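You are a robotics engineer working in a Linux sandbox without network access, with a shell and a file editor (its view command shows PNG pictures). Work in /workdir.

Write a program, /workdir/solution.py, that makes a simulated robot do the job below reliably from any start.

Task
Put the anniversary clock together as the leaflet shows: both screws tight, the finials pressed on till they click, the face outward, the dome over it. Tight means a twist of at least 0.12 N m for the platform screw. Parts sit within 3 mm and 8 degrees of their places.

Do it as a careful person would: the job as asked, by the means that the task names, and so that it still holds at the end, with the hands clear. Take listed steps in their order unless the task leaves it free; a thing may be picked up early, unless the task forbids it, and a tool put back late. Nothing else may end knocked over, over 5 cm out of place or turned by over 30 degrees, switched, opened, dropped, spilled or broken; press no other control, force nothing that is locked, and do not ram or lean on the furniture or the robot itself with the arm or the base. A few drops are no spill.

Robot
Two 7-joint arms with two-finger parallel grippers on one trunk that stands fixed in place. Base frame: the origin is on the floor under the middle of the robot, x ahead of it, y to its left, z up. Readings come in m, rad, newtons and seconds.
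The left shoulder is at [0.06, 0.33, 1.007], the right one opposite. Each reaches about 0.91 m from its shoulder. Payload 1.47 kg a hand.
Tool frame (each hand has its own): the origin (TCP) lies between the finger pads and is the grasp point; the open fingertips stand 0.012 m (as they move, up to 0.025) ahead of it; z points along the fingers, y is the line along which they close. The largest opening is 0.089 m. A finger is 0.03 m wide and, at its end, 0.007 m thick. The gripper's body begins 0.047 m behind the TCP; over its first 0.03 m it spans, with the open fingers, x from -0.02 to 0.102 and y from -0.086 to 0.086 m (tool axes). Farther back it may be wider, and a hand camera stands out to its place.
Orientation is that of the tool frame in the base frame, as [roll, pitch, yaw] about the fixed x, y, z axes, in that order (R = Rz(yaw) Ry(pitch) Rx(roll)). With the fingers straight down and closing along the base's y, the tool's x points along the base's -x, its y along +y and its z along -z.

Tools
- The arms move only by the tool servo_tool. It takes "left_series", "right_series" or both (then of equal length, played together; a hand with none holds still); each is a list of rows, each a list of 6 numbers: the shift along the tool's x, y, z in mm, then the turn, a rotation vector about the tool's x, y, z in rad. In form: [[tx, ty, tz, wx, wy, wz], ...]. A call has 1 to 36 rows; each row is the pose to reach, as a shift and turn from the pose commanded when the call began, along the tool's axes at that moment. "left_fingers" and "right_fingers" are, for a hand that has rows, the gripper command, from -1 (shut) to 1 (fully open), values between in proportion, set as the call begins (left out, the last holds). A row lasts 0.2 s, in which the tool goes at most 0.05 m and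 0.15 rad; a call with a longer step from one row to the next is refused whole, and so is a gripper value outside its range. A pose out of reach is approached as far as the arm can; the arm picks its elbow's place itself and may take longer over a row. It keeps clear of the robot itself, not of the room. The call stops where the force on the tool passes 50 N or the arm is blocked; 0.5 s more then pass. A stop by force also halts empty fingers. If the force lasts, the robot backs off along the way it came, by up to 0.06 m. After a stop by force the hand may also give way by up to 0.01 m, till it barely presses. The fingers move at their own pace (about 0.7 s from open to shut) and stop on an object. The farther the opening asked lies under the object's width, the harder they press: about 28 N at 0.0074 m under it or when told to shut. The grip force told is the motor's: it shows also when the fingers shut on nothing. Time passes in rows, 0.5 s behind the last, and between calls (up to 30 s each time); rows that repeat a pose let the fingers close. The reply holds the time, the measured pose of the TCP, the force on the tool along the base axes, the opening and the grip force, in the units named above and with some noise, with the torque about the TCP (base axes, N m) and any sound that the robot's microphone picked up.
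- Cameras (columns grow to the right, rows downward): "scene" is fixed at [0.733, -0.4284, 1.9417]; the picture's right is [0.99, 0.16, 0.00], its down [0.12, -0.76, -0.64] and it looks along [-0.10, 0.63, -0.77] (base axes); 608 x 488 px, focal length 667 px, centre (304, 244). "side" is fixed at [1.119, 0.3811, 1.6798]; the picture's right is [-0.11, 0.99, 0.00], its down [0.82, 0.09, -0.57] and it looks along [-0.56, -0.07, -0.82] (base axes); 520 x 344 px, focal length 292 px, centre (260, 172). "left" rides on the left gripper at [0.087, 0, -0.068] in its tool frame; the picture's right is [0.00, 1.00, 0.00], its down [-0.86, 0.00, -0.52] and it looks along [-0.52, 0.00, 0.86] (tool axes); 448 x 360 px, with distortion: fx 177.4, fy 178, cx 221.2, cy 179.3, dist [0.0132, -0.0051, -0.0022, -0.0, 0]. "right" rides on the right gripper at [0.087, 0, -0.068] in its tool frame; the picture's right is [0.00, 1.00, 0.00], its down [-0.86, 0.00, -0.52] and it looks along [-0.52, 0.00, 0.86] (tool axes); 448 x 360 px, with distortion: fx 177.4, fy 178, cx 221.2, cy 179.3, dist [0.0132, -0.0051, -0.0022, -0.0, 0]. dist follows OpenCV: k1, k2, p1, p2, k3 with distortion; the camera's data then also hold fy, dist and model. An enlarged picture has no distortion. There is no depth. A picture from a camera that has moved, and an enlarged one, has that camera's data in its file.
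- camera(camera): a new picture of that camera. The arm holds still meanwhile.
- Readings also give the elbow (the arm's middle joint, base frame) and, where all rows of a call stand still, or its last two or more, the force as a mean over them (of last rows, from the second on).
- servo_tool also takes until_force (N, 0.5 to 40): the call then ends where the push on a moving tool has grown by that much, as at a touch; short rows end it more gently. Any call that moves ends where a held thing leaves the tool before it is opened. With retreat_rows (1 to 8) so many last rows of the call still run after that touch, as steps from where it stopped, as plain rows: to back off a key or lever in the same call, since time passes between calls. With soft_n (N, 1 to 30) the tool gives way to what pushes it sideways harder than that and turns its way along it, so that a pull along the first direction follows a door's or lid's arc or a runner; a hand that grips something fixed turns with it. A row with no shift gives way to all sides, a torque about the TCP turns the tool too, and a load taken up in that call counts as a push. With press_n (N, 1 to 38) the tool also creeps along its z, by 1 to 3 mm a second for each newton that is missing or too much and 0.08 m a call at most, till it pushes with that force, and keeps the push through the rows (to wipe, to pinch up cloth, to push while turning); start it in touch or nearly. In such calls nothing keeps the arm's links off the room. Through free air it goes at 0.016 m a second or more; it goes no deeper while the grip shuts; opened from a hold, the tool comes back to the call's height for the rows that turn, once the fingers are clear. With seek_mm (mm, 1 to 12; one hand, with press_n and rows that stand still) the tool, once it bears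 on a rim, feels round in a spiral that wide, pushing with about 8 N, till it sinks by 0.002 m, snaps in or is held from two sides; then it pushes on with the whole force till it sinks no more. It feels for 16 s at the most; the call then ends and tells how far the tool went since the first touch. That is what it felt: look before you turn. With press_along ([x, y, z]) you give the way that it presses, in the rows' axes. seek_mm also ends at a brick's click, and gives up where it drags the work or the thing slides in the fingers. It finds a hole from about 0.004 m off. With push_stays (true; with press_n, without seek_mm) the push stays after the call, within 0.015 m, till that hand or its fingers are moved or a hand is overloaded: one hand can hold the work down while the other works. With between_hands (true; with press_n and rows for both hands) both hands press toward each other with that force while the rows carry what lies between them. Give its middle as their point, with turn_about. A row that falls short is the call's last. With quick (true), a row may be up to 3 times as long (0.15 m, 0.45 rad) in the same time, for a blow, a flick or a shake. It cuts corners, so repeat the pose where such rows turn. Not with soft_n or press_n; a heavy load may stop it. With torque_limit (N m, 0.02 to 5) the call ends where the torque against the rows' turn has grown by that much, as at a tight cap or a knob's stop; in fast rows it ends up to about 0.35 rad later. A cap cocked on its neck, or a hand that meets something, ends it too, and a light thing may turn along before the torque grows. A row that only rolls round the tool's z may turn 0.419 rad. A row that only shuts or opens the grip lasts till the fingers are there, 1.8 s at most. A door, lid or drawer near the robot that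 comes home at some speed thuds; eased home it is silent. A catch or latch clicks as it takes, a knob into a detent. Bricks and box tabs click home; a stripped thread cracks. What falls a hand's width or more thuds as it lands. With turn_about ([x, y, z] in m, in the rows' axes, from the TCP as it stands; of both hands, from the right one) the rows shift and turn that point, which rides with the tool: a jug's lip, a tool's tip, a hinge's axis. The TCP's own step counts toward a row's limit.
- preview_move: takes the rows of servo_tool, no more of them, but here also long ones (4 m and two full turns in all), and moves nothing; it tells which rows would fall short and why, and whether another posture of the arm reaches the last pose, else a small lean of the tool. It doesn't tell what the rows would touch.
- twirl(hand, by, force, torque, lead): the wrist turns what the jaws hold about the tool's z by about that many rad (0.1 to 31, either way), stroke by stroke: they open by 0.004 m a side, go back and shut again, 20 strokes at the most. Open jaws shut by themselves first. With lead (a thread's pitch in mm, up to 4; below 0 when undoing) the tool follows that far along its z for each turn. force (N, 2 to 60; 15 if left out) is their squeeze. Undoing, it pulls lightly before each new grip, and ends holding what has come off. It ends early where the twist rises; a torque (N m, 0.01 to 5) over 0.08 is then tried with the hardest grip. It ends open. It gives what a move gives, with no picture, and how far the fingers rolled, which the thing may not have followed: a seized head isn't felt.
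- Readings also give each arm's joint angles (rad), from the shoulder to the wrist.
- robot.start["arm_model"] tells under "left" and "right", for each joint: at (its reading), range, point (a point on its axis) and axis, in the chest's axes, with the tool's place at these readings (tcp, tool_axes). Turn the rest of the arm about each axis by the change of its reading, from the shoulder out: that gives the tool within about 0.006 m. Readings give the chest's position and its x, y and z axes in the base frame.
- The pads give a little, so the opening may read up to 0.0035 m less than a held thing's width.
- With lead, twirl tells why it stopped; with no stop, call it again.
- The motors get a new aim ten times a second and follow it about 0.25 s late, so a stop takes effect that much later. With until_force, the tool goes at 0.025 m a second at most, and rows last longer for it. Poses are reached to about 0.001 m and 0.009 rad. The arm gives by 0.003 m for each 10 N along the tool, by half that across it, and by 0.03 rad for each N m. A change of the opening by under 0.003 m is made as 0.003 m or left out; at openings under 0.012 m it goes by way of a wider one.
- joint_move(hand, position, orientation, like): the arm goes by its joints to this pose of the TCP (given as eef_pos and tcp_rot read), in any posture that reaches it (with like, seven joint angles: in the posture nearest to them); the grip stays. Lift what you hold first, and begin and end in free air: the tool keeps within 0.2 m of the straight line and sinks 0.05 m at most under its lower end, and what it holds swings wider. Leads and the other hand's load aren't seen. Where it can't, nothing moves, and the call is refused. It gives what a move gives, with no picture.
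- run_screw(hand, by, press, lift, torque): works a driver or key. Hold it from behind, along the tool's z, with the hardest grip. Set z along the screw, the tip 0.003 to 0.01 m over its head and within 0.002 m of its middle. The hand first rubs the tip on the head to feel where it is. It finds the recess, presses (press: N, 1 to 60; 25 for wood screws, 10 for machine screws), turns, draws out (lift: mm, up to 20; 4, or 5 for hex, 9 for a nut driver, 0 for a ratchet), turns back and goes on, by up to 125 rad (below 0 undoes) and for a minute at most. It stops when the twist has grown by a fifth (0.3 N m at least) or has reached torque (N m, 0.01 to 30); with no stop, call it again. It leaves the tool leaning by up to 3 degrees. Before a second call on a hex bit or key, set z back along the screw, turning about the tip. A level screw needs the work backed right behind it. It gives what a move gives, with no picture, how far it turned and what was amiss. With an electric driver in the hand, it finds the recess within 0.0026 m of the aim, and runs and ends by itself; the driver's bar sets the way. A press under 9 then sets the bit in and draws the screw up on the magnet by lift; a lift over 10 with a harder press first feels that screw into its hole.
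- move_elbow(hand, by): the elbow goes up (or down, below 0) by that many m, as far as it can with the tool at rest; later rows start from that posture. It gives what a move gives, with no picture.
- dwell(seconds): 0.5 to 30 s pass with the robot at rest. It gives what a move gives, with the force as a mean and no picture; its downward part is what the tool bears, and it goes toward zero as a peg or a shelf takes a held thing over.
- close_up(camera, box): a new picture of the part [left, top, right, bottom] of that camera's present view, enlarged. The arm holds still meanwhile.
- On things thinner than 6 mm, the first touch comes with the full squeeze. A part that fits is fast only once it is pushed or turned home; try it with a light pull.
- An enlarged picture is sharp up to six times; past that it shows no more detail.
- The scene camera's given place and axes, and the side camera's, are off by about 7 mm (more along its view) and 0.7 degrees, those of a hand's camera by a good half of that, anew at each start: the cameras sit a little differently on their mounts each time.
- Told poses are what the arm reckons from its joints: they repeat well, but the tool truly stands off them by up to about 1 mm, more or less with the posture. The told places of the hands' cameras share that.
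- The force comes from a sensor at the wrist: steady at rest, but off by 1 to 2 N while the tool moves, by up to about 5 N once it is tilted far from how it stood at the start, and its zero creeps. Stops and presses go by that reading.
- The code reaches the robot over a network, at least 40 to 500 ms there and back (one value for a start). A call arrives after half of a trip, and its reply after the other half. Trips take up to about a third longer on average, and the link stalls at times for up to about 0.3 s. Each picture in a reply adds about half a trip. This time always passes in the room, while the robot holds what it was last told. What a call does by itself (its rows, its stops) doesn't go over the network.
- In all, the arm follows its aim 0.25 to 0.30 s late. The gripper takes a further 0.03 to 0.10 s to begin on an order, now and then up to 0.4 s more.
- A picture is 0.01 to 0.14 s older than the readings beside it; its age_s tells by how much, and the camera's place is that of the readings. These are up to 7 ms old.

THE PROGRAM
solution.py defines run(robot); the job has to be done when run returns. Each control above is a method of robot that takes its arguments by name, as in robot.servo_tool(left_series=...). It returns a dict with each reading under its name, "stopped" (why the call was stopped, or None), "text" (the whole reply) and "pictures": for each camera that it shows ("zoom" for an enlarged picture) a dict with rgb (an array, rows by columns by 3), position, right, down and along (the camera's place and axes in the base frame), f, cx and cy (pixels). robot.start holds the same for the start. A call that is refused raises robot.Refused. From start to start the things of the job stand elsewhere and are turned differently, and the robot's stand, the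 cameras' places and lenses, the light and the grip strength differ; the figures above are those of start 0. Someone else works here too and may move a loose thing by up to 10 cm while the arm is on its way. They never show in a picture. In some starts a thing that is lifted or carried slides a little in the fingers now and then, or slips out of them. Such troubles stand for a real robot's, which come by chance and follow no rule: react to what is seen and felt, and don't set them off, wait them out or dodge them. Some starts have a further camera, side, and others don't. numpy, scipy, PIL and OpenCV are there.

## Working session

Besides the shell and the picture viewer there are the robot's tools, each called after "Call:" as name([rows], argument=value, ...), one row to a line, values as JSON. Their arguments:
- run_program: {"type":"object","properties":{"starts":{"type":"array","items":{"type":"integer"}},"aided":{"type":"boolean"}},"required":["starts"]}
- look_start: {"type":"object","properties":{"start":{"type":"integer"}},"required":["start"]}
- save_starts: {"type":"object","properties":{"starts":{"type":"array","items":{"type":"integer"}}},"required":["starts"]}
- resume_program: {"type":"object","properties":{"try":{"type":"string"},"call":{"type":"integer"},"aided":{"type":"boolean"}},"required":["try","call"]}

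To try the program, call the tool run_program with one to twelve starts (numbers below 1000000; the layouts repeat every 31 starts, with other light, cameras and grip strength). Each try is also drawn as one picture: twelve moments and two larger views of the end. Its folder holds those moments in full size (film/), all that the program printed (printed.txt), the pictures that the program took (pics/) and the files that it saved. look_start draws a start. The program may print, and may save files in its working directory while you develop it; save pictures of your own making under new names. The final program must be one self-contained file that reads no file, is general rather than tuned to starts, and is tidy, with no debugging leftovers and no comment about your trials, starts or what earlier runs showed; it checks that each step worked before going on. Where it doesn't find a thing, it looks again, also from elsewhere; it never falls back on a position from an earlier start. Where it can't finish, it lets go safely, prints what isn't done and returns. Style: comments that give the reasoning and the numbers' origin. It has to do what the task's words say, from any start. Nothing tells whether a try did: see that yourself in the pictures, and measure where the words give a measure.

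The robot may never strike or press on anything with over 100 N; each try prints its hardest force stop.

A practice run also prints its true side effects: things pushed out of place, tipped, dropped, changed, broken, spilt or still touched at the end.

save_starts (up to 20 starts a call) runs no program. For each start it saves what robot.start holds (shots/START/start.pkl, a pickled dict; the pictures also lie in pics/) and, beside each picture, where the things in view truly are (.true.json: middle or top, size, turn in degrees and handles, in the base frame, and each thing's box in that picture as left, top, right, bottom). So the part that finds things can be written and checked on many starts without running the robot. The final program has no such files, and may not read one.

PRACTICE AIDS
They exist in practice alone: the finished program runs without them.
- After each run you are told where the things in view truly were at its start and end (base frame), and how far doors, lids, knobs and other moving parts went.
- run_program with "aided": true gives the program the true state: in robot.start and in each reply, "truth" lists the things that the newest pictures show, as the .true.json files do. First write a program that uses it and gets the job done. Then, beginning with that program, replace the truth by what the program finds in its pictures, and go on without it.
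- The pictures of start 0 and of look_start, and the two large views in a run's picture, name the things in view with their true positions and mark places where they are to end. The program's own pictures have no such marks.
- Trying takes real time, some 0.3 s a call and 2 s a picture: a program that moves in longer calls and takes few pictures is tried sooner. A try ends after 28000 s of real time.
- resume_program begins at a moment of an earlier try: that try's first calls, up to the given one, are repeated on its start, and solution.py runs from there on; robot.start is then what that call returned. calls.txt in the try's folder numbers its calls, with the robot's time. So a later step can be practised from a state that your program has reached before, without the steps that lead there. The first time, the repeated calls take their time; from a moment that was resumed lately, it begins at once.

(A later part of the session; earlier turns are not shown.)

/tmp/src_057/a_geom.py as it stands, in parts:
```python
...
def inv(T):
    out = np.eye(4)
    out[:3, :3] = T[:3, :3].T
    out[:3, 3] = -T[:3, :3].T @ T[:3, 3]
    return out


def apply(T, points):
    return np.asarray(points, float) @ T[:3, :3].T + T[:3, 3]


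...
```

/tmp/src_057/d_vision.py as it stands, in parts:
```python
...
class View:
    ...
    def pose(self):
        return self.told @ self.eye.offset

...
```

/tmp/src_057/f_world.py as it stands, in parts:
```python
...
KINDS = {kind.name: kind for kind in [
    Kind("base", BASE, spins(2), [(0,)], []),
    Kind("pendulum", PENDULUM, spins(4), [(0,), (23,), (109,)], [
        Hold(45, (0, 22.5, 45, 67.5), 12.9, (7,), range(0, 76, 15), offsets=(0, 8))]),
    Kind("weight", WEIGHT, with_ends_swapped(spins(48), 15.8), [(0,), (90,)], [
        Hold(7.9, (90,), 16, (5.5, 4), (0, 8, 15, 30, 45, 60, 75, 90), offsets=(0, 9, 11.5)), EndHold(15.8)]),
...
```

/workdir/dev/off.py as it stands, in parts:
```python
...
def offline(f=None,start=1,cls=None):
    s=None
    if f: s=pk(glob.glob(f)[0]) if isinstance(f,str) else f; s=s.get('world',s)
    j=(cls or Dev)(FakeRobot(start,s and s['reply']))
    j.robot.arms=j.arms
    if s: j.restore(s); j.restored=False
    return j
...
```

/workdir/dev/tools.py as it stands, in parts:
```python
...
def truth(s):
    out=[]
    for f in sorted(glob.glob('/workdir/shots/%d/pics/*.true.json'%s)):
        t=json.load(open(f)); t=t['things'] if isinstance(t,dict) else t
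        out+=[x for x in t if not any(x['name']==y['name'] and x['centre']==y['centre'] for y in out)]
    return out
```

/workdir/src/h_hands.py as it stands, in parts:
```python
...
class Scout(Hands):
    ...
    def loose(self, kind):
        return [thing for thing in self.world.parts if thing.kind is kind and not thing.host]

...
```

```bash
cd /workdir; cat src/f_world.py
```

```text
# ---------------------------------------------------------------- kinds of part, and how each can be held

OPEN_BY = 6 * MM    # round a part that is to be picked up
LET_GO_BY = 4 * MM  # from one that is set down


def spins(n):
    return np.array([turn(z=2 * np.pi * k / n) for k in range(n)])


class Grip:
    """The tool's pose in a part's frame when the pads, this far apart, hold it at this point."""

    def __init__(self, pose, point, width, cost, rough=False):
        self.pose, self.point, self.width, self.cost = pose, point, width, cost
        self.rough = rough    # the part may turn anyhow as the fingers close, and tip over as they open
        self.let_go_by = 0.02 if rough else LET_GO_BY
        self.axial, self.camera_high = pose[2, 2] < -0.999, pose[2, 0] > -0.72


class Hold:
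    """A place to pinch (mm): its height and x in the part, azimuths of the closing line, width between the pads.

    depths: how far the fingertips may pass that place, the best first; leans: the angles (degrees)
    that the fingers may make with the part's axis; offsets: how far the place may lie off the pads' middle.
    """

    axes = np.eye(4)

    def __init__(self, height, azimuths, width, depths, leans=range(0, 91, 15), cost=0.0, offsets=(0, 6, 10), x=0):
        self.point, self.azimuths, self.width, self.depths = np.array([x, 0, height]) * MM, azimuths, width, depths
        self.leans, self.cost, self.offsets = leans, cost, offsets

    def grips(self, solid):
        point, width = self.point, self.width * MM
        boxes = hand_boxes(width)
        for bearing, lean, offset, depth in itertools.product(
                self.azimuths, {s * a for a in self.leans for s in SIDES},
                {s * x for x in self.offsets for s in SIDES}, self.depths):
            pose = (shift(*point) @ self.axes @ turn(z=np.radians(bearing - 90)) @ turn(y=np.pi + np.radians(lean))
                    @ shift(-offset * MM, 0, depth * MM - fingertip(width)))
            gaps = box_gaps(solid.cloud, pose, boxes, 1)
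            if gaps[:3].min() > -0.4 * MM and gaps[3:].min() > 4 * MM:
                yield Grip(pose, point, width, self.cost + abs(lean) / 90 + (offset / 16) ** 2
                           + 0.25 * self.depths.index(depth))


class EndHold(Hold):
    """By both ends: the only hold on a round part that lies crosswise so far away that the hand must lean out to it."""

    axes = frame([0, 0, 0], [1, 0, 0], [0, 1, 0])

    def __init__(self, length):
        super().__init__(length / 2, (90, 270), length, (4.5, 3.2), (0,), 1.5, (0, 8, 11.5))


def by_corner(height, azimuths, width, over, tilt, leans, cost, x=0):
    """Holds for a part that lies with its axis so tilted and the place so high over the ground.

    Leaning fingers reach that low only with their round corners.
    """
    above = over - FINGER_CORNER - np.clip(0.2 * over + 0.28, 0.7, 2)
    return [Hold(height, azimuths, width, (FINGER_CORNER + above * np.cos(slant),), (lean,), cost,
                 (FINGER_HALF - FINGER_CORNER - above * np.sin(slant),), x)
            for lean in leans for slant in [np.radians(abs(tilt - lean))]]


class Kind:
    """symmetry: the turns that leave the part looking the same.

    rests: the ways it can lie on a flat top, the handiest first: each as the tilt of its axis and
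    the azimuth, in its own frame, of the side that is then uppermost (degrees).
    """

    def __init__(self, name, solid, symmetry, rests, holds):
        self.name, self.solid, self.symmetry, self.holds = name, solid, symmetry, holds
        self.count = {"weight": 4, "pillar": 2, "screw": 2, "finial": 2}.get(name, 1)
        self.round, self.rests = len(symmetry) > 4, [self.resting(*rest) for rest in rests]

    def resting(self, tilt, side=0):
        """The pose in which it lies like that at height zero, with its middle over the origin."""
        T = turn(y=-np.radians(tilt)) @ turn(z=-np.radians(side))
        return shift(*-apply(T, self.solid.middle)[:2], -apply(T, self.solid.points)[:, 2].min()) @ T

    def nearest_rest(self, pose):
        """Number of the rest that a pose is most like."""
        ups = (pose @ self.symmetry)[:, 2, :3]
        return int(np.argmax([(ups @ rest[2, :3]).max() for rest in self.rests]))

    def grips(self):
        return [grip for hold in self.holds for grip in hold.grips(self.solid)]


def with_ends_swapped(turns, height):
    return np.concatenate([turns, turns @ shift(z=height * MM) @ turn(y=np.pi)])


ROUND = spins(24)
KINDS = {kind.name: kind for kind in [
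    Kind("base", BASE, spins(2), [(0,)], []),
    Kind("pendulum", PENDULUM, spins(4), [(0,), (23,), (109,)], [
        Hold(45, (0, 22.5, 45, 67.5), 12.9, (7,), range(0, 76, 15), offsets=(0, 8)),
        *by_corner(45, (0,), 12.9, 7, 109, (45, 50, 60, 68, 75, 90, 109), 0.3)]),
    Kind("weight", WEIGHT, with_ends_swapped(spins(48), 15.8), [(0,), (90,)], [
        Hold(7.9, (90,), 16, (5.5, 4), (0, 8, 15, 30, 45, 60, 75, 90), offsets=(0, 9, 11.5)), EndHold(15.8)]),
    Kind("pillar", PILLAR, with_ends_swapped(ROUND, PILLAR_HEIGHT), [(0,), (90,)], [
        Hold(PILLAR_HEIGHT - 2, (90,), 15.2, (16,), (0,), offsets=(0,)),
        Hold(38, (90,), 13.8, (5,), (60, 75, 90), 0.3, (0,)),
        *by_corner(38, (90,), 15.2, 7.9, 90, (30, 38, 45, 53), 0.3), EndHold(PILLAR_HEIGHT)]),
    Kind("platform", PLATFORM, spins(2), [(0,), (90, 90), (150, 90)], [
        Hold(2.1, (90,), 28, (6, 3, 1.3), (0, 10, 20, 30, 45), offsets=(0, 11)),
        *[hold for x in (0, 10, 22) for hold in by_corner(2.1, (90,), 28, 2.1, 0, (20, 30, 40, 50), 0.9 + x / 10, x)],
        Hold(9, range(0, 180, 20), 3.6, (3.2,), (30, 45, 55), 6.0, (12.2,), 12)]),
    Kind("screw", SCREW, ROUND, [(0,), (46,), (180,)], [
        # By the flange, for the pads would climb over the head. They end 1.4 mm short of the fingertips.
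        Hold(4.7, (90,), 12.3, (3.1,), (0,), offsets=(0, 6, 11.5)),
        Hold(4.7, (90,), 12.3, (3.5,), range(10, 91, 10), 1.5, (0, 11.5)),
        Hold(4.7, (90,), 12.3, (2.8,), (135, 150, 180), 1.5, (0, 11.5))]),
    Kind("movement", MOVEMENT, spins(1), [(0,), (90, 270), (90, 0), (90, 180), (101, 90)], [
        Hold(26, (90, 270), 22, (10, 5), range(0, 91, 15), offsets=(0, 8)),
        Hold(30, (0, 180), 48, (6,), range(0, 91, 15), 0.6, (0, 8))]),
    Kind("finial", FINIAL, ROUND, [(0,), (90,)], [
        Hold(10, (90,), 11.7, (6.5, 4), range(0, 151, 15), offsets=(0, 7, 11.5)), EndHold(31)]),
    Kind("face", FACE, spins(1), [(90, 270), (90, 90)], [
        Hold(42, (0, 180), 49.6, (7, 4), (0, 15, 30, 45), offsets=(0, 9)),
        *by_corner(36, (0, 180), 49.6, 1.5, 90, (27, 35, 45, 60, 90), 0.5)]),
    Kind("screwdriver", SCREWDRIVER, ROUND, [(83,)], [
        Hold(76, (90,), 34.6, (6, 3.5, 1), (25, 35, 45, 55, 65, 75, 83), offsets=(0, 6))]),
    Kind("dome", DOME, ROUND, [(0,)], [Hold(186, (90,), 22, (8, 5), range(0, 61, 15))])]}


# The screwdriver turns best held from behind, but lies too low to be taken so. One hand takes it by the neck,
# with its camera toward the tip, and leaves the other one the rest of the handle. A lean of 10 degrees adds reach.
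BY_NECK = [g for g in Hold(44, (90,), 28.8, (6, 3), (75, 83, 90), offsets=(0,)).grips(SCREWDRIVER) if g.pose[2, 0] < 0]
FROM_BEHIND = list(Hold(80, (90,), 34.6, (13,), (0, 10), offsets=(0,)).grips(SCREWDRIVER))

# Nor can one hand turn over a screw that stands on its head. It takes the shank with the fingers' round corners,
# 0.8 mm short of the flange; that leaves room for the other hand's fingers, if they close crosswise to these.
BY_SHANK = list(Hold(0.1, (90,), 4.7, (FINGER_CORNER,), (125, 135, 145), offsets=(FINGER_HALF - FINGER_CORNER,)).grips(SCREW))
BY_FLANGE = list(Hold(4.7, (90,), 12.3, (2.8,), (0,), offsets=(0, 11)).grips(SCREW))


def rough_grips(thing, floor, places, yaws, leans):
    """Pinches of a part just as it lies, as deep as the floor allows; for when its holds are blocked."""
    points, own = apply(thing.pose, thing.solid.cloud), turn(z=azimuth(thing.pose[:3, 0]))
    for place, yaw, lean, offset in itertools.product(places, yaws, {s * a for a in leans for s in SIDES}, (0, 7, -7, 12, -12)):
        T = shift(*apply(thing.pose, place)) @ own @ yaw @ turn(y=np.pi + lean) @ shift(x=offset * MM)
        x, y, _ = apply(inv(T), points).T
        y = y[np.abs(x) < FINGER_HALF * MM]
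        width = round(np.ptp(y), 3)
        T = T @ shift(0, (y.min() + y.max()) / 2, -fingertip(width))
        depth = min((apply(T, hand_corners(hand_boxes(width)))[:, 2].min() - floor - 0.8 * MM) / np.cos(lean), 6 * MM)
        if depth > 0 and width < 0.07:
            yield Grip(inv(thing.pose) @ T @ shift(z=depth), place, width,
                       4 + abs(lean) + (offset / 16) ** 2 + 30 * width, rough=True)


class Thing:
    def __init__(self, solid, pose, kind=None, share=1.0):
        self.solid, self.pose, self.kind = solid, pose, kind
        self.share = share  # of its outline that was borne out when it was found
        self.host = None    # what it is fitted on

    @property
    def middle(self):
        return apply(self.pose, self.solid.middle)

    @property
    def placed(self):
        return self.solid, self.pose


def part(name, pose, share=1.0):
    return Thing(KINDS[name].solid, pose, KINDS[name], share)


# ---------------------------------------------------------------- what stands where, and the room left for a hand

class World:
    def __init__(self, table):
        self.table, self.boards, self.scenery, self.parts = table, [], [], []
        self.top = None     # outline of the table's top
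        self.unseen = 0.0   # up to this height (base frame) there may be things not yet found

    def doubt(self):
        """Till the next survey, ways lead over the top of the leaflet, which is the tallest thing."""
        self.unseen = self.table + LEAFLET.high[2] + 0.02

    @property
    def centre(self):
        """Midway between the boards, with x from the left one to the right one."""
        left, right = (b.pose[:3, 3] for b in self.boards)
        return frame((left + right) / 2, UP, right - left)

    @property
    def things(self):
        return self.boards + self.scenery + self.parts

    def ground(self, points):
        """Height of the table or board under each point."""
        points = np.asarray(points, float)
        z = np.full(points.shape[:-1], self.table)
        for b in self.boards:
            on = (np.abs(apply(inv(b.pose), points)[..., :2]) < b.solid.high[:2]).all(-1)
            z = np.where(on, self.table + BOARD_THICK, z)
        return z

    def shift_with_load(self, thing, pose):
        """Give a thing a new pose, and take along what is fitted on it."""
        for other in self.parts:
            if other.host is thing:
                self.shift_with_load(other, pose @ inv(thing.pose) @ other.pose)
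        thing.pose = pose

    def near(self, point, radius, but=()):
        """(solid, pose) of the things about a point, to be drawn with one that is being fitted."""
        return [t.placed for t in self.things if t not in but and norm(t.middle - point) < radius + t.solid.radius]


class Room:
    """The world's obstacles as points: all of them near the fingers, one in 10 mm for the rest of the hand."""

    def __init__(self, world, but=(), extra=()):
        self.world, self.to_centre, self.half_width = world, inv(world.centre), 0.61
        clouds = [apply(T, solid.cloud) for solid, T in [t.placed for t in world.things if t not in but] + list(extra)]
        self.fine = np.vstack(clouds + [np.zeros((1, 3))])
        self.coarse = np.asfortranarray(thinned(self.fine, 0.01), np.float32)
        self.tree, self.coarse_tree = (cKDTree(points, balanced_tree=False) for points in (self.fine, self.coarse))

    def pierced(self, tools, boxes):
        """A quick test of many poses at once: whether something lies right within the hand."""
        probes = boxes.mean(1)[:, None] + np.diff(boxes, axis=1) * np.outer([-0.5, 0, 0.5], [0, 0, 1])
        radii = np.repeat(np.diff(boxes, axis=1).min((1, 2)) / 2, 3)
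        probes[..., 2] = np.clip(probes[..., 2], boxes[:, :1, 2] + radii[::3, None], boxes[:, 1:, 2] - radii[::3, None])
        probes = np.vstack([*probes, *probes * [1, -1, 1]])
        points = tools[:, None, :3, 3] + np.einsum("kij,pj->kpi", tools[:, :3, :3], probes)
        return (self.coarse_tree.query(points, distance_upper_bound=radii.max())[0] < np.tile(radii, 2)).any(1)

    def gap(self, T, boxes, corners, exact=True):
        """Room between the hand and the things, and between the fingers and the ground.

        Only the fingers may come really close: the rest of the hand is known less well.
        """
        gaps = box_gaps(self.coarse, T, boxes) - 5 * MM
        if exact and gaps[:3].min() < 8 * MM:
            low, high = boxes[:3, 0].min(0), boxes[:3, 1].max(0)
            close = self.tree.query_ball_point(apply(T, [0, 0, (low[2] + high[2]) / 2]), np.hypot(high[1], 0.039) + 8 * MM)
            gaps[:3] = np.minimum(box_gaps(self.fine[close], T, boxes[:3], 1) - [0, 0, 1.5 * MM], 8 * MM)
        points = apply(T, corners)
        height = points[:, 2] - self.world.ground(points) - np.where(corners[:, 2] < -0.04, 6 * MM, 0)
        return min(gaps.min(), self.wall_gap(T, corners) + 0.015 * (not exact)), height.min()

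    def wall_gap(self, T, corners):
        """The table fills a recess 1.3 m wide; the forearm joins the wrist sideways, and needs more room."""
        aside = np.abs(apply(self.to_centre @ T, corners)[:, 0]) + np.where(corners[:, 2] < -0.2, 0.07, 0)
        return self.half_width - aside.max()

    def load_gap(self, solid, T):
        """Room round the bounding box of a thing that is carried."""
        box, lowest = np.array([[solid.low, solid.high]]) - solid.middle, apply(T, solid.points)
        return min(box_gaps(self.coarse, T @ shift(*solid.middle), box)[0] - 3 * MM,
                   (lowest[:, 2] - self.world.ground(lowest)).min())

    def free(self, arm, T, opening):
        """Room for the hand, its load and the forearm on the way somewhere, with the fingers at any opening up to this."""
        boxes, corners = hand_shape(round(opening, 3), round(min(opening, arm.opening), 3))
        gap = min(self.gap(T, boxes, corners, exact=False))
        if arm.held:
            gap = min(gap, self.load_gap(arm.held[0].solid, T @ arm.held[1]))
        wrist = arm.wrist(T)
        forearm = wrist + np.outer([0, 0.25, 0.5], arm.shoulder + 0.25 * UP - wrist)
        return min(gap, lengths(self.coarse[:, None] - forearm).min() - 0.06)

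    def elbow_gap(self, arm, elbow):
        return min(0.55 - abs(apply(self.to_centre, elbow)[0]), elbow[0] - arm.shoulder[0] + arm.rear)

    def suits(self, arm, T):
        """Whether the arm truly reaches a pose, with room for its elbow; strain is only a quick estimate."""
        joints = arm.posture(T)
        return joints is not None and self.elbow_gap(arm, arm.chain(joints)[1][3]) > -0.01


@functools.lru_cache(maxsize=256)
def hand_shape(opening, gap=None):
    boxes = hand_boxes(opening, gap)
    return boxes, hand_corners(boxes)


def route(arm, room, goal, opening):
    """A short way to a pose that keeps 12 mm from everything; right at a tight end less will do.

    Rows never set the elbow right again, and can leave the wrist flipped over; so the hand only goes up and
    down by rows, and crosses by the joints into a posture of our choice.
    Returns the stations up, the postures across and the stations down.
    """
    # A hand that starts far out to the side shows that there is room there.
    room.half_width -= min(room.wall_gap(arm.pose, hand_shape(round(opening, 3))[1]), 0)
    ends = (arm.pose, arm.reading("joint angles")), (goal, arm.posture(goal))
    ample, at_ends = 0.012, [room.free(arm, T, opening) - 2 * MM for T, _ in ends]

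    def lifted(T, height, back):
        out = T.copy()
        out[:3, 3] += back * unit((arm.shoulder - T[:3, 3]) * [1, 1, 0])
        out[2, 3] = max(out[2, 3], height)
        return out

    def follow(end, A, B, joints):
        for share in np.linspace(0, 1, int(norm(A[:3, 3] - B[:3, 3]) / 0.015 + 1.99))[1:]:
            T = A + (B - A) * share
            wanted = min(ample, at_ends[end] + 0.15 * norm((T - ends[end][0])[:2, 3]))
            if joints is not None:
                joints = arm.solve(T, joints) if room.free(arm, T, opening) > wanted else None
            if joints is None or not elbow_clear(joints):
                return None
            if (np.abs(joints) > np.maximum(np.abs(ends[end][1]), ELBOW_ASIDE) + 0.25)[[2, 4]].any():    # a roll runs away
                return None
        return joints

    def elbow_clear(joints):
        return room.elbow_gap(arm, arm.chain(joints)[1][3]) > min(room.elbow_gap(arm, arm.reading("elbow")), 0) - 0.02

    @functools.cache
    def leg(end, height, back):
        """From an end up to that height: straight up while the arm reaches, then back toward the shoulder."""
        T, joints = ends[end]
        top = lifted(T, height, back)
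        for share in (1, 0.6, 0.3, 0) if back else (1,):
            knee = lifted(T, T[2, 3] + share * (height - T[2, 3]), 0)
            reached = follow(end, knee, top, follow(end, T, knee, joints))
            if reached is not None:
                return [B for A, B in ((T, knee), (knee, top)) if not np.allclose(A, B)], reached
        return None

    def crossing(a, b, splits=2):
        """Postures that lead from a to b. The joints move evenly, so the tool sags on a long swing; that one is split."""
        A, B = arm.chain(a)[0], arm.chain(b)[0]
        n = int(norm(A[:3, 3] - B[:3, 3]) / 0.02 + np.abs(a - b).max() / 0.12) + 2
        for share in sorted(np.arange(1, n) / n, key=lambda share: abs(share - 0.5)):
            T = arm.chain(a + (b - a) * share)[0]
            # Well within what joint_move allows, so that it takes this plain way.
            if T[2, 3] < min(A[2, 3], B[2, 3]) - 0.03 or norm((T - A - (B - A) * share)[:3, 3]) > 0.12:
                T = arm.chain((a + b) / 2)[0]
                T[:3, 3] = (A + B)[:3, 3] / 2
                for middle in (arm.solve(T, (a + b) / 2, [0] * 6), arm.posture(T), (a + b) / 2) if splits else ():
                    first = middle is not None and crossing(a, middle, splits - 1)
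                    second = first and crossing(middle, b, splits - 1)
                    if second:
                        return first + second
                return None
            if not elbow_clear(a + (b - a) * share) or room.free(arm, T, opening) < ample or T[2, 3] < lowest:
                return None
        return [b]

    backs = 0, 0.04, 0.08, 0.14, 0.22
    for lowest in sorted({room.world.unseen, 0}, reverse=True):    # over all that may stand unseen, if the arm can
        low = max(min(T[2, 3] for T, _ in ends), lowest + 0.03)
        for _, height, back in sorted((rise + 1.2 * back, low + rise, back) for back in backs
                                      for rise in (0, 0.03, 0.06, 0.1, 0.14, 0.18, 0.23, 0.29, 0.36)):
            up, down = (next(filter(None, (leg(end, height, b) for b in backs if b >= back)), None) for end in (0, 1))
            postures = up and down and crossing(up[1], down[1])
            if postures:
                return up[0], postures, down[0][::-1][1:] + [goal] * bool(down[0])
    raise NoWay("no free way for the hand")


# ---------------------------------------------------------------- choosing a grip

def backed(T, way):
    """The tool's pose that much higher, as nearly as it can go without moving along its closing line."""
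    return shift(*(way * unit(UP - T[:3, 1] * T[2, 1]))) @ T


def tightness(gap, ample, least):
    return np.inf if gap < least else 2.0 * max(1 - gap / ample, 0) ** 2


class Stances:
    """The ways for one arm to have a part at one of some poses, with each grip; coming and going straight up."""

    def __init__(self, arm, room, grips, poses, rise, spare, costs=0.0, surcharge=lambda k: 0.0):
        self.arm, self.room, self.grips, self.poses, self.rise, self.spare = arm, room, grips, poses, rise, spare
        self.surcharge = surcharge    # the part of a pose's cost that takes long to work out
        self.tools = poses[None] @ np.array([g.pose for g in grips])[:, None]
        lean = np.arccos(np.clip(-self.tools[..., 2, 2], -1, 1))
        roll = np.arcsin(np.minimum(np.abs(self.tools[..., 2, 1]), 1))
        self.rough = (np.maximum(arm.strain(self.tools), arm.strain(shift(z=rise) @ self.tools))
                      + 0.3 * lean + 2 * roll + np.where(roll > 0.5, np.inf, 0) + costs)
        for g in range(len(grips)):
            lowest = (self.shape(g)[1] @ self.tools[g, :, 2, :3].T).min(0) + self.tools[g, :, 2, 3]
            self.rough[g, lowest < room.world.table + 0.4 * MM] = np.inf
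        self.bound, self.known = self.rough.min(1), {}

    def shape(self, g):
        return hand_shape(self.grips[g].width + self.spare, self.grips[g].width)

    def cost(self, g, k, limit=np.inf):
        shape = self.shape(g)
        gap, height = self.room.gap(self.tools[g, k], *shape)
        cost = self.rough[g, k] + tightness(gap, 5 * MM, 0.5 * MM) + tightness(height, 2 * MM, 0.4 * MM) / 2
        for up in np.arange(0.012, self.rise + 0.011, 0.012):
            if cost < limit:
                higher = self.room.gap(backed(self.tools[g, k], up), *shape)[0]
                if higher < gap:
                    cost, gap = cost + tightness(higher, 5 * MM, 0.5 * MM), higher
        leaning = self.tools[g, k, 2, 2] > -0.95
        if cost < limit and leaning and not self.room.suits(self.arm, raised(self.tools[g, k], self.rise)):
            return np.inf
        return cost + self.surcharge(k) if cost < limit else cost

    def best(self, g):
        """Cost and number of the best pose for this grip."""
        if g not in self.known:
            self.known[g] = self.search(g)
        return self.known[g]

    def search(self, g):
        best, order = (np.inf, None), np.argsort(self.rough[g])[:min(100, np.isfinite(self.rough[g]).sum())]
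        for k in order[~self.room.pierced(self.tools[g, order], self.shape(g)[0])]:
            if self.rough[g, k] >= best[0]:
                break
            best = min(best, (self.cost(g, k, best[0]), k), key=lambda pair: pair[0])
        return best


class Strokes(Stances):
    """Stances all round a screw, 15 degrees apart; a stroke needs so many steps of them in a row, clockwise."""

    STEPS = 7

    def search(self, g):
        costs = [self.cost(g, k) if np.isfinite(rough) else np.inf for k, rough in enumerate(self.rough[g])]
        worst = np.max([np.roll(costs, step) for step in range(self.STEPS + 1)], axis=0)
        return worst.min(), int(worst.argmin())


class Plan:
    def __init__(self, cost=np.inf, thing=None, arm=None, grip=None, poses=(None,), spare=OPEN_BY, seat=None):
        self.cost, self.thing, self.arm, self.grip, self.spare = cost, thing, arm, grip, spare
        self.poses, self.taken, self.put = poses, poses[0], poses[-1]    # the part's pose at each end
        self.seat = seat    # None if it is only set down
        self.passes_to = None   # the other hand's plan, if that one gets the part from this one


def best_plan(thing, *ends, seat=None):
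    """The cheapest grip that suits these ends of a carry."""
    plan, grips = Plan(), ends[0].grips
    bounds = np.array([g.cost for g in grips]) + sum(end.bound for end in ends)
    for g in np.argsort(bounds):
        cost, poses = bounds[g], []
        for end in ends:
            if cost < plan.cost:
                more, k = end.best(g)
                cost += more - end.bound[g]
                poses.append(None if k is None else end.poses[k])
        if cost < plan.cost:
            plan = Plan(cost, thing, ends[0].arm, grips[g], poses, ends[0].spare, seat)
    return plan


def cheapest(plans):
    return min(plans, key=lambda plan: plan.cost, default=Plan())
```

```bash
cd /workdir; cat dev/ed.py dev/off.py dev/lg3.sh; cat dev/dbg.py; cat dev/t13.py
```

```text
import re
def sub(f,a,b,n=1):
    f=f if f.endswith('.py') else f+'.py'
    s=open('/workdir/src/'+f).read(); assert s.count(a)>=1,(f,a); assert n==0 or s.count(a)==n,(f,a,s.count(a)); open('/workdir/src/'+f,'w').write(s.replace(a,b))
OFFLINE=1
exec(open('/workdir/dev/tools.py').read()); load(); exec(open('/workdir/dev/dbg.py').read().replace('def overlay','def overlay2').replace('overlay(v','overlay2(v'))
class FakeRobot:
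    """goes wherever it is told; no contacts"""
    Refused=RuntimeError
    def __init__(s,start=1,reply=None):
        s.start=pk('/workdir/shots/%d/start.pkl'%start); s.start.update(reply or {}); s.n=0; s.r={k:v for k,v in s.start.items() if k!='pictures'}; s.r['stopped']=None; s.rows=0
    def pose(s,h):
        T=shift(*s.r[h+'_eef_pos']); T[:3,:3]=Rotation.from_euler('xyz',s.r[h+'_tcp_rot']).as_matrix(); return T
    def servo_tool(s,**a):
        s.n+=1; s.r=dict(s.r)
        for h in HANDS:
            if h+'_series' in a:
                rows=np.array(a[h+'_series']); assert 1<=len(rows)<=36; s.rows+=len(rows); P=[np.eye(4)]+[from_row(r*[MM,MM,MM,1,1,1]) for r in rows]
                for A,B in zip(P,P[1:]): d=to_row(inv(A)@B); assert norm(d[:3])<.05 and norm(d[3:])<.15,d
                T=s.pose(h)@P[-1]; s.r[h+'_eef_pos']=T[:3,3]; s.r[h+'_tcp_rot']=Rotation.from_matrix(T[:3,:3]).as_euler('xyz')
                arm=s.arms[HANDS.index(h)]; q=np.array(s.r[h+'_joint angles']); T0=T@inv(P[-1])
                for X in P[1:]:
                    q=arm.solve(T0@X,q); assert q is not None,'row out of reach'
                s.r[h+'_joint angles']=q; s.r[h+'_elbow']=arm.chain(q)[1][3]
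                if h+'_fingers' in a: s.r[h+'_gripper_width']=.0445*(1+a[h+'_fingers'])
        return s.r
    def joint_move(s,hand,position,orientation,like):
        s.n+=1; s.r=dict(s.r); s.r.update({hand+'_eef_pos':position,hand+'_tcp_rot':orientation,hand+'_joint angles':like,hand+'_elbow':s.arms[HANDS.index(hand)].chain(np.array(like))[1][3]}); return s.r
def offline(f=None,start=1,cls=None):
    s=None
    if f: s=pk(glob.glob(f)[0]) if isinstance(f,str) else f; s=s.get('world',s)
    j=(cls or Dev)(FakeRobot(start,s and s['reply']))
    j.robot.arms=j.arms
    if s: j.restore(s); j.restored=False
    return j
def saved_view(j,f):
    d=pk(f); v=loadview(f,j.arms[HANDS.index(d['arm'])].eye); v.hidden_by=[(fingers(d['w']),v.tool)]; return v
#!/bin/bash
# lg3.sh RUN from to [skip]
awk -v a=$2 -v b=$3 '{ if (match($0,/^ *#[0-9]+/)) {s=substr($0,RSTART,RLENGTH); gsub(/[ #]/,"",s); n=s+0} if (n>=a && n<=b) print }' /workdir/runs/$1/log.txt | grep -v " jm \|^      \|base turn\|step fit\|without\|line up\|twirl {${4:+\|$4}" | sed 's/  */ /g; s/\[.work., //; s/ t=[0-9]*//' | awk '/ plan /{p=$0; next} {if(p!=""){print p; p=""} print}' | cut -c1-${W:-120}
import pickle, time, traceback
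np.set_printoptions(suppress=True, linewidth=200, precision=2)
NAMES={'clock base':'base','pendulum':'pendulum','pendulum weight':'weight','pillar':'pillar','platform':'platform','clock movement':'movement','clock face':'face','clear dome':'dome','platform screw':'screw','finial':'finial','stubby screwdriver':'screwdriver'}
def overlay(view,items,others=()):
    im=view.rgb[:,:,::-1].copy()
    for solid,T in items:
        pl,n,wi,wo=outline(view,solid,T,others,4)
        for p,w in zip(view.project(apply(T,pl)),wi):
            cv2.circle(im,(int(round(p[0]*16)),int(round(p[1]*16))),8,(255,0,255) if w==BRASS else (0,0,255),-1,cv2.LINE_AA,4)
    return im
LOG=open('log.txt','a') if not globals().get('OFFLINE') else None
def log(*a):
    if LOG: print(*a,file=LOG,flush=True)
    elif globals().get('VERBOSE',1): print(*a)
QL=[]
class Counted:
    def __init__(s,r): s.r=r; s.n=globals().get('CALL0',0); s.start=r.start; s.Refused=r.Refused; s.truth=r.start.get('truth'); s.last=r.start
    def __getattr__(s,k):
        f=getattr(s.r,k)
        def g(**a):
            s.n+=1
            try: out=f(**a)
            except s.Refused as e:
                h=a.get('hand','left'); log('   #%d REFUSED'%s.n,k,e,np.array(a.get('like',0)),'from',s.last[h+'_joint angles'],np.array(a.get('position',0)),'other',s.last[HANDS[h=='left']+'_eef_pos']); raise
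            if out.get('truth'): s.truth=out['truth']
            if k=='joint_move':
                h=a['hand']; d=np.array(out[h+'_joint angles'])-a['like']; log('   #%d jm'%s.n,h,'dt %.1f'%(out['t']-s.last['t']),'dq %.2f'%np.abs(np.array(a['like'])-s.last[h+'_joint angles']).max(),'dp %.2f'%norm(np.array(a['position'])-s.last[h+'_eef_pos']),'miss %.2f %.1f'%(norm(d),1000*norm(np.array(a['position'])-out[h+'_eef_pos'])),np.array(a['like']).round(1),out['stopped'] or '',out.get('heard') or '')
            elif k not in('close_up','servo_tool','camera','dwell'): log('   #%d'%s.n,k,a,'->',{q:v for q,v in out.items() if not q.startswith(('left','right','chest','text','pictures','truth'))})
            elif out.get('heard') or (out.get('stopped') and 'until_force' not in a): log('   #%d'%s.n,k,'heard',out.get('heard'),'stopped',out.get('stopped'))
            if any('out of reach' in q for q in out) or 'blocked' in str(out.get('stopped')):
                h=a.get('hand') or ('left' if 'left_series' in a else 'right')
                log('   #%d SHORT'%s.n,h,'pos',out[h+'_eef_pos'],'rot',out[h+'_tcp_rot'],'q',out[h+'_joint angles'],'elbow',out[h+'_elbow'],'rows',len(a.get(h+'_series',[])),np.round(a.get(h+'_series',[[0]])[-1],2),'from',s.last[h+'_eef_pos'],s.last[h+'_tcp_rot'],s.last[h+'_joint angles'])
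            if k in('servo_tool','joint_move','twirl','move_elbow'):
                h=a.get('hand') or ('left' if 'left_series' in a else 'right')
                QL.append((s.n,h,k,a.get(h+'_series'),*[[r[h+'_'+x] for x in('eef_pos','tcp_rot','joint angles','elbow')] for r in(s.last,out)]))
                if len(QL)%20==0: pickle.dump(QL,open('q.pkl','wb'))
            if 'left_eef_pos' in out: s.last=out
            return out
        return g
class Noting:
    def dump(self,f,v,**k): pickle.dump(dict(rgb=v.rgb,f=v.f,c=v.centre,told=v.told,off=v.eye.offset,red=v.eye.table_red,arm=[x.name for x in self.arms if x.eye is v.eye][0],w=[x.opening for x in self.arms if x.eye is v.eye][0],world=self.state(),**k),open(f+'.pkl','wb'))
    def note(self,tag,*a):
        if tag=='survey':
            for k,v in enumerate(a[0]):
                cv2.imwrite('n%04d_pan%d.jpg'%(self.robot.n,k),overlay(v,[t.placed for t in self.world.things]))
                if globals().get('KEEP'): self.dump('n%04d_pan%d'%(self.robot.n,k),v)
            a=['table %.4f'%self.world.table]+['\n      %s %s t%.0f'%(p.kind.name,(p.middle*1000).round(0),np.degrees(angle(p.pose[:3,2],UP))) for p in self.world.parts if not p.host]
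        if tag=='step' and self.base and LOG: self.save(''.join(c for c in a[0].replace('fit the','').replace('to go','') if c.isalnum()))
        if len(a)>=3 and isinstance(a[0],Thing):
            th,T,views=a[:3]; nm=th.kind.name if th.kind else 'bit'
            others=self.world.near(th.middle,th.solid.radius+.06,[th]+[x.held[0] for x in self.arms if x.held]) if th.kind else ()
            for k,v in enumerate(views):
                f='n%04d_%s_%s%d'%(self.robot.n,tag.replace(' ',''),nm,k)
                cv2.imwrite(f+'.jpg',overlay(v,[(th.solid,T)],others))
                if globals().get('KEEP'): self.dump(f,v,T=T,T0=th.pose,name=nm,held=[(x.held[0].kind.name,x.held[1]) for x in self.arms if x.held])
            a=(nm,(apply(T,th.solid.middle)*1000).round(1),'tilt %.1f'%np.degrees(angle(T[:3,2],UP)))+a[3:]
        log('#%d t=%.0f'%(self.robot.n,self.link.reply['t']),tag,*[round(float(x),4) if isinstance(x,float) else x for x in a])
    def free_hands(self):
        import sys
        if sys.exc_info()[1]: log('TROUBLE',sys.exc_info()[1],[f.name for f in traceback.extract_tb(sys.exc_info()[2])]); self.ntroubles=getattr(self,'ntroubles',0)+1
        super().free_hands()
        if getattr(self,'ntroubles',0)>=globals().get('MAXT',99): self.TRIES=0
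    def state(self):
        P=self.world.parts; W=self.world
        return dict(n=self.robot.n,table=W.table,top=W.top,boards=[b.pose for b in W.boards],scenery=[b.pose for b in W.scenery],parts=[(p.kind.name,p.pose,P.index(p.host) if p.host else None) for p in P],
          seats=[(P.index(s.thing) if s.thing else None,s.snug,s.tight) for s in self.seats],cradle=self.cradle,eyes=[(a.eye.offset,a.eye.table_red) for a in self.arms],
          lens={h:{k:self.lens[h][k] for k in('f','cx','cy')} for h in HANDS},arm_model=self.robot.start['arm_model'],reply={k:v for k,v in self.link.reply.items() if k not in('pictures','text','truth','arm_model')})
    def save(self,name): pickle.dump(self.state(),open('s%04d_%s.pkl'%(self.robot.n,name),'wb'))
    def restore(self,s):
        W=self.world=World(s['table']); W.top=s['top']; W.boards=[Thing(b,T) for b,T in zip((LEFT_BOARD,RIGHT_BOARD),s['boards'])]; W.scenery=[Thing(LEAFLET,T) for T in s['scenery']]
        P=W.parts=[part(n,T) for n,T,h in s['parts']]
        for p,(n,T,h) in zip(P,s['parts']): p.host=None if h is None else P[h]
        for q,(i,a,b) in zip(self.seats,s['seats']): q.thing=None if i is None else P[i]; q.snug,q.tight=a,b
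        self.base=next(p for p in P if p.kind.name=='base'); self.cradle=s['cradle']; self.vantages={k:[] for k in range(3)}
        for a,(o,g) in zip(self.arms,s['eyes']): a.eye.offset,a.eye.table_red=o,g
        self.restored=True; self.settle_in()
    def survey(self,afresh=False):
        if getattr(self,'restored',False): self.restored=False
        else: super().survey(afresh)
class Dev(Noting,Job): pass
def begin(cls,robot):
    r=Counted(robot); s=min(map(pickle.loads,STATE),key=lambda s:sum(norm(np.array(s['reply'][h+'_eef_pos'])-robot.start[h+'_eef_pos']) for h in HANDS)) if 'STATE' in globals() else None
    if s: r.n=globals().get("CALL0",s["n"]); r.start=dict(r.start); r.start['arm_model']=s['arm_model']; r.start['pictures']={h:dict(s['lens'][h],rgb=np.zeros((360,448,3),np.uint8)) for h in HANDS}
    j=cls(r); j.seats=[q for q in j.seats if q.kind.name not in globals().get('SKIP',())]
    if s: j.restore(s)
    return j
def run(robot):
    t0=time.time(); j=begin(Dev,robot)
    try: j.work()
    except Exception: print(traceback.format_exc()[-200:]); log(traceback.format_exc())
    try: j.finish()
    except Exception: log(traceback.format_exc())
    pickle.dump(QL,open('q.pkl','wb')); print('calls',j.robot.n,'t %.0f real %.0f'%(j.link.reply['t'],time.time()-t0))
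# offline: fallen parts.  t13.py kind rest n seed
__name__='x'
exec(open('/workdir/dev/t8.py').read())
import io,contextlib
STATES=[0,1,2,5,6,8,9,11,12,13,15,16]
def scene(kind,rest,seed):
    rng=np.random.default_rng(seed); s=STATES[seed%len(STATES)]
    j=offline('/workdir/dev/states/%d.pkl'%s,s,P); with_truth_rest(j,s); K=KINDS[kind]
    if kind=='screwdriver': stop=10
    else: stop=[i for i,q in enumerate(j.seats) if q.kind is K][-1]
    for q in j.seats[:stop]:
        L=j.loose(q.kind); th=L[0] if L else part(q.kind.name,np.eye(4))
        if not L: j.world.parts.append(th)
        th.pose=j.goal(q)@(turn(z=np.pi) if q.kind.name=='movement' and -j.goal(q)[:3,1]@unit(j.goal(q)[:3,3]-j.arms[0].shoulder)>.6 else np.eye(4)); th.host=j.host(q); q.thing=th; q.snug=True; q.tight=kind!='screwdriver'
    j.seats=j.seats[:stop+(kind!='screwdriver')]
    L=j.loose(K); th=L[0] if L else part(kind,j.world.boards[0].pose)
    if not L: j.world.parts.append(th)
    if kind=='screwdriver': j.cradle=inv(j.world.boards[1].pose)@th.pose
    a,b=th.middle,j.base.middle; tree=cKDTree(Room(j.world,[th]).fine[:,:2]); rim=ConvexHull(j.world.top).equations
    while 1:
        p=a+(b-a)*rng.uniform(0,.9)+rng.normal(0,.04,3); p[2]=j.world.ground(p)
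        T=shift(*p)@turn(z=rng.uniform(0,7))@K.rests[rest]; pts=apply(T,K.solid.cloud)
        if tree.query(pts[:,:2])[0].min()>.002 and np.ptp(j.world.ground(pts))==0 and (pts[:,:2]@rim[:,:2].T+rim[:,2]).max()<-.005: break
    th.pose=T; return j,s,th
if 'NOMAIN' not in globals():
  kind=sys.argv[1]
  for rest in map(int,sys.argv[2].split(',')):
    for seed in range(int(sys.argv[4]) if len(sys.argv)>4 else 0,int(sys.argv[3])):
        j,s,th=scene(kind,rest,seed); t0=time.time(); print(kind,rest,seed,'s%d'%s,(th.middle[:2]*1000).round(),end=':'); sim(j); print('  %.0fs'%(time.time()-t0),flush=True)
```

```bash
cd /workdir; ls runs/057_start3 | grep -E '^s[0-9]|q.pkl' | tr '\n' ' '; grep -nE "While|step|sweep|plan screw|without" runs/057_start3/log.txt | cut -c1-150 | tail -50
```

```text
q.pkl s0167_weight4.pkl s0182_weight4.pkl s0302_weight3.pkl s0338_weight2.pkl s0356_weight2.pkl s0490_weight1.pkl s0527_pillar2.pkl s0562_pillar1.pkl s0594_platform1.pkl s0626_platform1.pkl s0668_screw2.pkl s0700_rundownscrew2.pkl s0712_screw1.pkl s0723_screw1.pkl s0830_screw1.pkl 1:#0 t=0 step fit the pendulum (1 to go)
59:#167 t=166 step fit the weight (4 to go)
67:#182 t=202 step fit the weight (4 to go)
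118:#302 t=346 step fit the weight (3 to go)
138:#338 t=409 step fit the weight (2 to go)
149:#356 t=451 step fit the weight (2 to go)
199:#490 t=611 step fit the weight (1 to go)
220:#527 t=663 step fit the pillar (2 to go)
240:#562 t=710 step fit the pillar (1 to go)
259:#594 t=753 step fit the platform (1 to go)
271:#609 t=771 without face 0 8.8101 8.7794
273:#609 t=771 without dome 0 8.8101 8.8973
275:#609 t=771 without screwdriver 0 8.8101 8.8973
277:#609 t=771 without face 3 8.8101 8.7794
279:#609 t=771 without dome 3 8.8101 8.7794
281:#609 t=771 without screwdriver 3 8.8101 8.7794
288:#626 t=802 step fit the platform (1 to go)
314:#668 t=854 step fit the screw (2 to go)
315:#668 t=854 plan screw left 1.2809 left 13.144 staged [ -15.57    0.     23.78    0.   2094.4     0.  ]
320:#677 t=869 plan screw left 1.2809 left 1.5777 direct [    6.       0.      26.53    -0.   -3141.59    -0.  ]
331:#700 t=899 step run down screw 2
343:#712 t=1028 step fit the screw (1 to go)
344:#712 t=1028 plan screw right 1.2873 None inf staged None
349:#721 t=1040 plan screw right 1.2873 None inf staged None
350:#721 t=1040 plan screw right 1.2873 None inf staged None
351:#721 t=1040 without dome 0 inf inf
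352:#721 t=1040 plan screw right 1.2873 None inf staged None
353:#721 t=1040 without finial 0 inf inf
354:#721 t=1040 plan screw right 1.2873 None inf staged None
355:#721 t=1040 without screwdriver 0 inf inf
356:#721 t=1040 plan screw right 1.2873 None inf staged None
357:#721 t=1040 without dome 3 inf inf
358:#721 t=1040 plan screw right 1.2873 None inf staged None
359:#721 t=1040 without finial 3 inf inf
360:#721 t=1040 plan screw right 1.2873 None inf staged None
361:#721 t=1040 without screwdriver 3 inf inf
362:#721 t=1040 sweep inf
364:#723 t=1061 step fit the screw (1 to go)
387:#814 t=1137 plan screw right 1.2863 left 1.3381 direct [    0.       0.      26.53    -0.   -3141.59    -0.  ]
396:#830 t=1168 step fit the screw (1 to go)
421:#929 t=1256 plan screw right 1.2863 left 1.3305 direct [    0.       0.      26.53    -0.   -3141.59    -0.  ]
```

```bash
cd /workdir; W=170 dev/lg3.sh 057_start3 712 1000 "without|plan screw right 1.2873" | head -70; cat dev/t8.py
```

```text
#712 plan screw right 1.2873 None inf staged None
#721 examine screw [ 578.3 -320.6 754. ] tilt 44.9 0.6452
#721 plan screw right 1.2873 None inf staged None
#721 sweep inf
TROUBLE no hand can take the screw as it lay 'bring', 'take']
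#799 survey table 0.7399 
#814 plan screw right 1.2863 left 1.3381 direct [ 0. 0. 26.53 -0. -3141.59 -0. ]
#824 examine screw [658. 421.2 754.3] tilt 68.2 0.3209
#828 examine screw [661. 420.5 752.7] tilt 72.0 0.2443
TROUBLE the screw is not where it was 'bring', 'take', 'examine']
#911 survey table 0.7399 
#929 plan screw right 1.2863 left 1.3305 direct [ 0. 0. 26.53 -0. -3141.59 -0. ]
#937 examine screw [658.2 480.7 754.4] tilt 72.1 0.3297
#940 examine screw [658.3 479.9 753.7] tilt 74.0 0.2996
TROUBLE the screw is not where it was 'bring', 'take', 'examine']
# offline planning over saved survey states
import warnings; warnings.simplefilter('ignore')
import os
exec(open('/workdir/dev/off.py').read()); VERBOSE=0
tilt=lambda T:np.degrees(angle(T[:3,2],UP))
class P(Dev):
    def note(j,*a):
        if a[0]=="meeting": print(" meet",a[1].round(),a[2].round(1),"%.1f"%a[3],end="")
    def examine(j,arm,thing):
        j.take_post(arm,thing.middle,thing.solid.radius,()); return []
    def pick(j,plan,views):
        j.last=plan; G=plan.taken@plan.grip.pose; j.travel(plan.arm,backed(G,.04),G,backed(G,.04),opening=plan.grip.width+plan.spare+.01); plan.arm.grip(plan.grip.width); plan.arm.held=plan.thing,inv(plan.grip.pose); plan.arm.plan=plan
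    def sight_blade(j,arm): pass
    def feel_hold(j,arm): pass
    def sight_offer(j,plan,pose): print(' FLIP',end=''); return pose
    def grasp(j,plan,pose):
        plan.arm.go(pose@plan.grip.pose); plan.arm.grip(plan.grip.width); plan.arm.held=plan.thing,inv(plan.grip.pose); plan.arm.plan=plan
    def carry(j,arm,pose,h):
        G=pose@inv(arm.held[1]); j.travel(arm,raised(G,h),G,raised(G,.04)); arm.held=None
    def set_down(j,arm,pose,look=True):
        p=j.last; th=p.thing; j.carry(arm,pose,.03)
        if th.solid is SCREWDRIVER and pose is p.taken: return
        print(' %s %s%.1f(t%.0f>%.0f h%.0f %s)'%(th.kind.name[:6],arm.name[0],p.cost,tilt(th.pose),tilt(pose),1000*(apply(pose,th.solid.points)[:,2].min()-j.world.ground(pose[:3,3])),(pose[:2,3]*1000).round()),end='')
        th.pose=pose; m=th.middle
        if p.grip.rough: print('ROUGH',end='')
        if p.grip.rough and th.solid is PLATFORM and .19<pose[2,2]<.9: th.pose=shift(*m[:2],j.world.ground(m))@turn(z=azimuth(pose[:3,0]))@th.kind.rests[0]
        if th.solid is WEIGHT: th.pose=raised(pose,j.world.ground(m)-apply(pose,th.solid.points)[:,2].min())
    def insert(j,arm,seat):
        p=j.last; j.carry(arm,p.put,seat.clear+.025)
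        if p.cost>3: print(' %s %s%.1f'%(seat.kind.name[:4],arm.name[0],p.cost),end='')
        p.thing.pose=raised(p.put,-seat.release); p.thing.host=j.host(seat); seat.thing=p.thing
    def measure_host(j,*a): pass
    def aim_at(j,*a): pass
    def search_seats(j,*a): pass
    def press_home(j,seat): seat.snug=True
    def run_down(j,seat): seat.snug=True
    def drive(j,arm,seat,start):
        if seat is j.screws[0]: print(' drv %s%.1f'%(arm.name[0],j.last.cost),end='')
        held=arm.held; j.carry(arm,start,.04); arm.held=held; seat.tight=True
_route=route
def route(arm,room,goal,opening):
    try: return _route(arm,room,goal,opening)
    except Trouble:
        if not os.environ.get('ROUTE'): print(' noway',end=''); raise
        print('\n  ROUTE',arm.name,'held',arm.held and arm.held[0].kind.name,[f.name for f in traceback.extract_stack()[-6:-2]])
        for T,q in((arm.pose,arm.reading('joint angles')),(goal,arm.posture(goal))):
            o=[]
            for h in np.arange(0,.3,.02):
                q=None if q is None else arm.solve(raised(T,h),q); o.append('%.0f%s'%(1000*room.free(arm,raised(T,h),opening),'x' if q is None else ''))
            print('   ',(T[:3,3]*1000).round(),'z',T[:3,2],'tw %.1f'%arm.twist(T),'q',arm.posture(T),' '.join(o))
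        raise
def sim(j,skip=()):
    if os.environ.get("UPTO"): j.seats=j.seats[:int(os.environ["UPTO"])]
    out=[]
    for words,act in iter(lambda:next(j.undone(),None),None):
        out.append(words)
        if out.count(words)>5: print(' LOOP',words,end=''); return
        try: act()
        except Trouble as t:
            for a in j.arms: a.held=None
            print(' **%s: %s**'%(words,t),end=''); pickle.dump(j.state(),open('/tmp/fail_%d_%s.pkl'%(s,words.split()[2]),'wb'))
            if 'tighten' in words:
                for q in j.screws: q.tight=True
                continue
            if 'fit' not in words: return
            seat=act.args[0][0]; L=j.loose(seat.kind); th=L[0] if L else part(seat.kind.name,np.eye(4)); print((th.middle*1000).round(),'t%.0f'%tilt(th.pose),end='')
            th.pose=j.goal(seat); th.host=j.host(seat); seat.thing=th
def with_truth_rest(j,s):
    for p in j.world.parts:
        x=min([x for x in truth(s) if NAMES.get(x['name'])==p.kind.name],key=lambda x:norm(p.middle-x['centre']),default=None)
        if not x or p.solid is SCREWDRIVER or norm(p.middle-x['centre'])>.015: continue
        if p.kind.name=='screw' and x['tilt'] in(0,180): p.pose=shift(*x['centre'][:2],j.world.ground(x['centre']))@p.kind.rests[2*bool(x['tilt'])]
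        elif x['tilt']==0: p.pose=upright(p.pose); p.pose=shift(*(np.array(x['centre'])-p.middle)*[0,0,1])@p.pose if p.kind.name in('face','platform') else p.pose
if __name__=='__main__':
  for s in map(int,sys.argv[1:]):
    j=offline('/workdir/dev/states/%d.pkl'%s,s,P); with_truth_rest(j,s); t0=time.time(); print(s,end=':'); sim(j); print('  %.0fs'%(time.time()-t0),flush=True)
```

```bash
cd /workdir; export OMP_NUM_THREADS=1 OPENBLAS_NUM_THREADS=1; cat > /tmp/u1.py <<'E'
__name__='x'
exec(open('/workdir/dev/t8.py').read())
print([(x['name'],np.round(x['centre'],3),x['tilt']) for x in truth(3) if 'screw' in x['name'] or 'finial' in x['name']])
j=offline('/workdir/runs/057_start3/s0723*',3,P)
for p in j.world.parts:
    if not p.host: print(p.kind.name,(p.middle*1000).round(1),p.pose[:3,2].round(2))
b=j.world.boards[1]
th=j.loose(KINDS['screw'])[0]
print('in board',apply(inv(b.pose),th.middle)*1000,(inv(b.pose)@th.pose)[:3,2])
print(b.pose)
E
python /tmp/u1.py; grep -n "BOARD" -A6 src/c_models.py | sed -n 1,70p; grep -n "^SCREW =" -B2 -A3 src/c_models.py
```

```text
[('platform screw', array([ 0.58, -0.09,  0.75]), 0), ('platform screw', array([ 0.58, -0.31,  0.75]), 46), ('finial', array([ 0.76, -0.3 ,  0.75]), 90), ('finial', array([ 0.64, -0.24,  0.75]), 90)]
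base [603.   35.9 787.9] [-0.  0.  1.]
dome [ 766.2 -177.5  845.2] [-0. -0.  1.]
movement [ 732.3 -342.5  769.7] [-0. -0.  1.]
screwdriver [ 590.  -160.   760.9] [0.01 0.99 0.15]
finial [ 644.4 -245.6  753.9] [0.87 0.5  0.  ]
finial [ 757.4 -297.8  753.9] [-1.   -0.08 -0.02]
screw [ 578.3 -320.6  754. ] [ 0.59 -0.38  0.71]
face [766.6 315.7 776.2] [-0.03 -0.02  1.  ]
in board [ 100.82 -102.14    6.07] [0.38 0.59 0.71]
[[ 0.    1.   -0.    0.68]
 [-1.    0.    0.   -0.22]
 [ 0.    0.    1.    0.75]
 [ 0.    0.    0.    1.  ]]
8:BOARD_THICK = 8 * MM
9-
10-DISC = Solid([turned([(70.8, 0), (70.8, 6), (66.8, 10)], sides=96), turned([(66.8, 8), (66.8, LEDGE)], sides=64),
11-              turned([(58.7, LEDGE), (58.7, 23), (56.2, PLINTH)], sides=64), block(15, 15, (PLINTH, 32.5))])
12-RODS = Solid([piece for s in SIDES for piece in (
13-    turned([(4, PLINTH), (4, ROD_TOP)], STEEL, (s * ROD, 0)), mouth((s * ROD, 0), ROD_TOP, 2.65))])
14-BASE = Solid(DISC.pieces + RODS.pieces, spacing=3 * MM)
--
94:LEFT_BOARD = board([
95-    *[turned([(1.8, 0), (1.8, 8)], WOOD, (x, -90), 8) for x in (-90, -40, 10, 60)],
96-    *[turned([(3.5, 0), (3.5, 14)], WOOD, (x, -20), 12) for x in (-90, -30)],
97-    *[block((x - 4, x + 4), (55, 95), (0, 9.5), WOOD) for x in (-75, -15)],
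98-    block((68.5, 101.5), 16.5, (0, 7), WOOD), block((55, 95), (80, 90), (0, 9), WOOD)])
99-
100:RIGHT_BOARD = board([
101-    *[turned([(1.8, 0), (1.8, 6)], WOOD, (100, y), 8) for y in (40, 95)],
102-    *[turned([(8, 0), (8, 12.4)], WOOD, (x, -100)) for x in (60, 105)],
103-    *[block((-104, -14), (y - 2.5, y + 2.5), (0, 7), WOOD) for y in (-70, -110)]])
104-
105-# An A3 sheet that leans back on its easel; the origin is the middle of its lower edge.
106-LEAFLET = Solid(
35-PLATFORM = Solid(PLATE.pieces + PLATE_PINS.pieces)
36-
37:SCREW = Solid([
38-    turned([(1.9, 0), (2.35, 0.6), (2.35, SHANK)], HEAD), turned([(6.15, SHANK), (6.15, 5.1)], STEEL),
39-    turned([(4.5, 5.1), (4.5, 7.2), (3.75, 8.4)], HEAD), mouth((0, 0), 8.4, 2.85)], spacing=1.5 * MM)
40-
```

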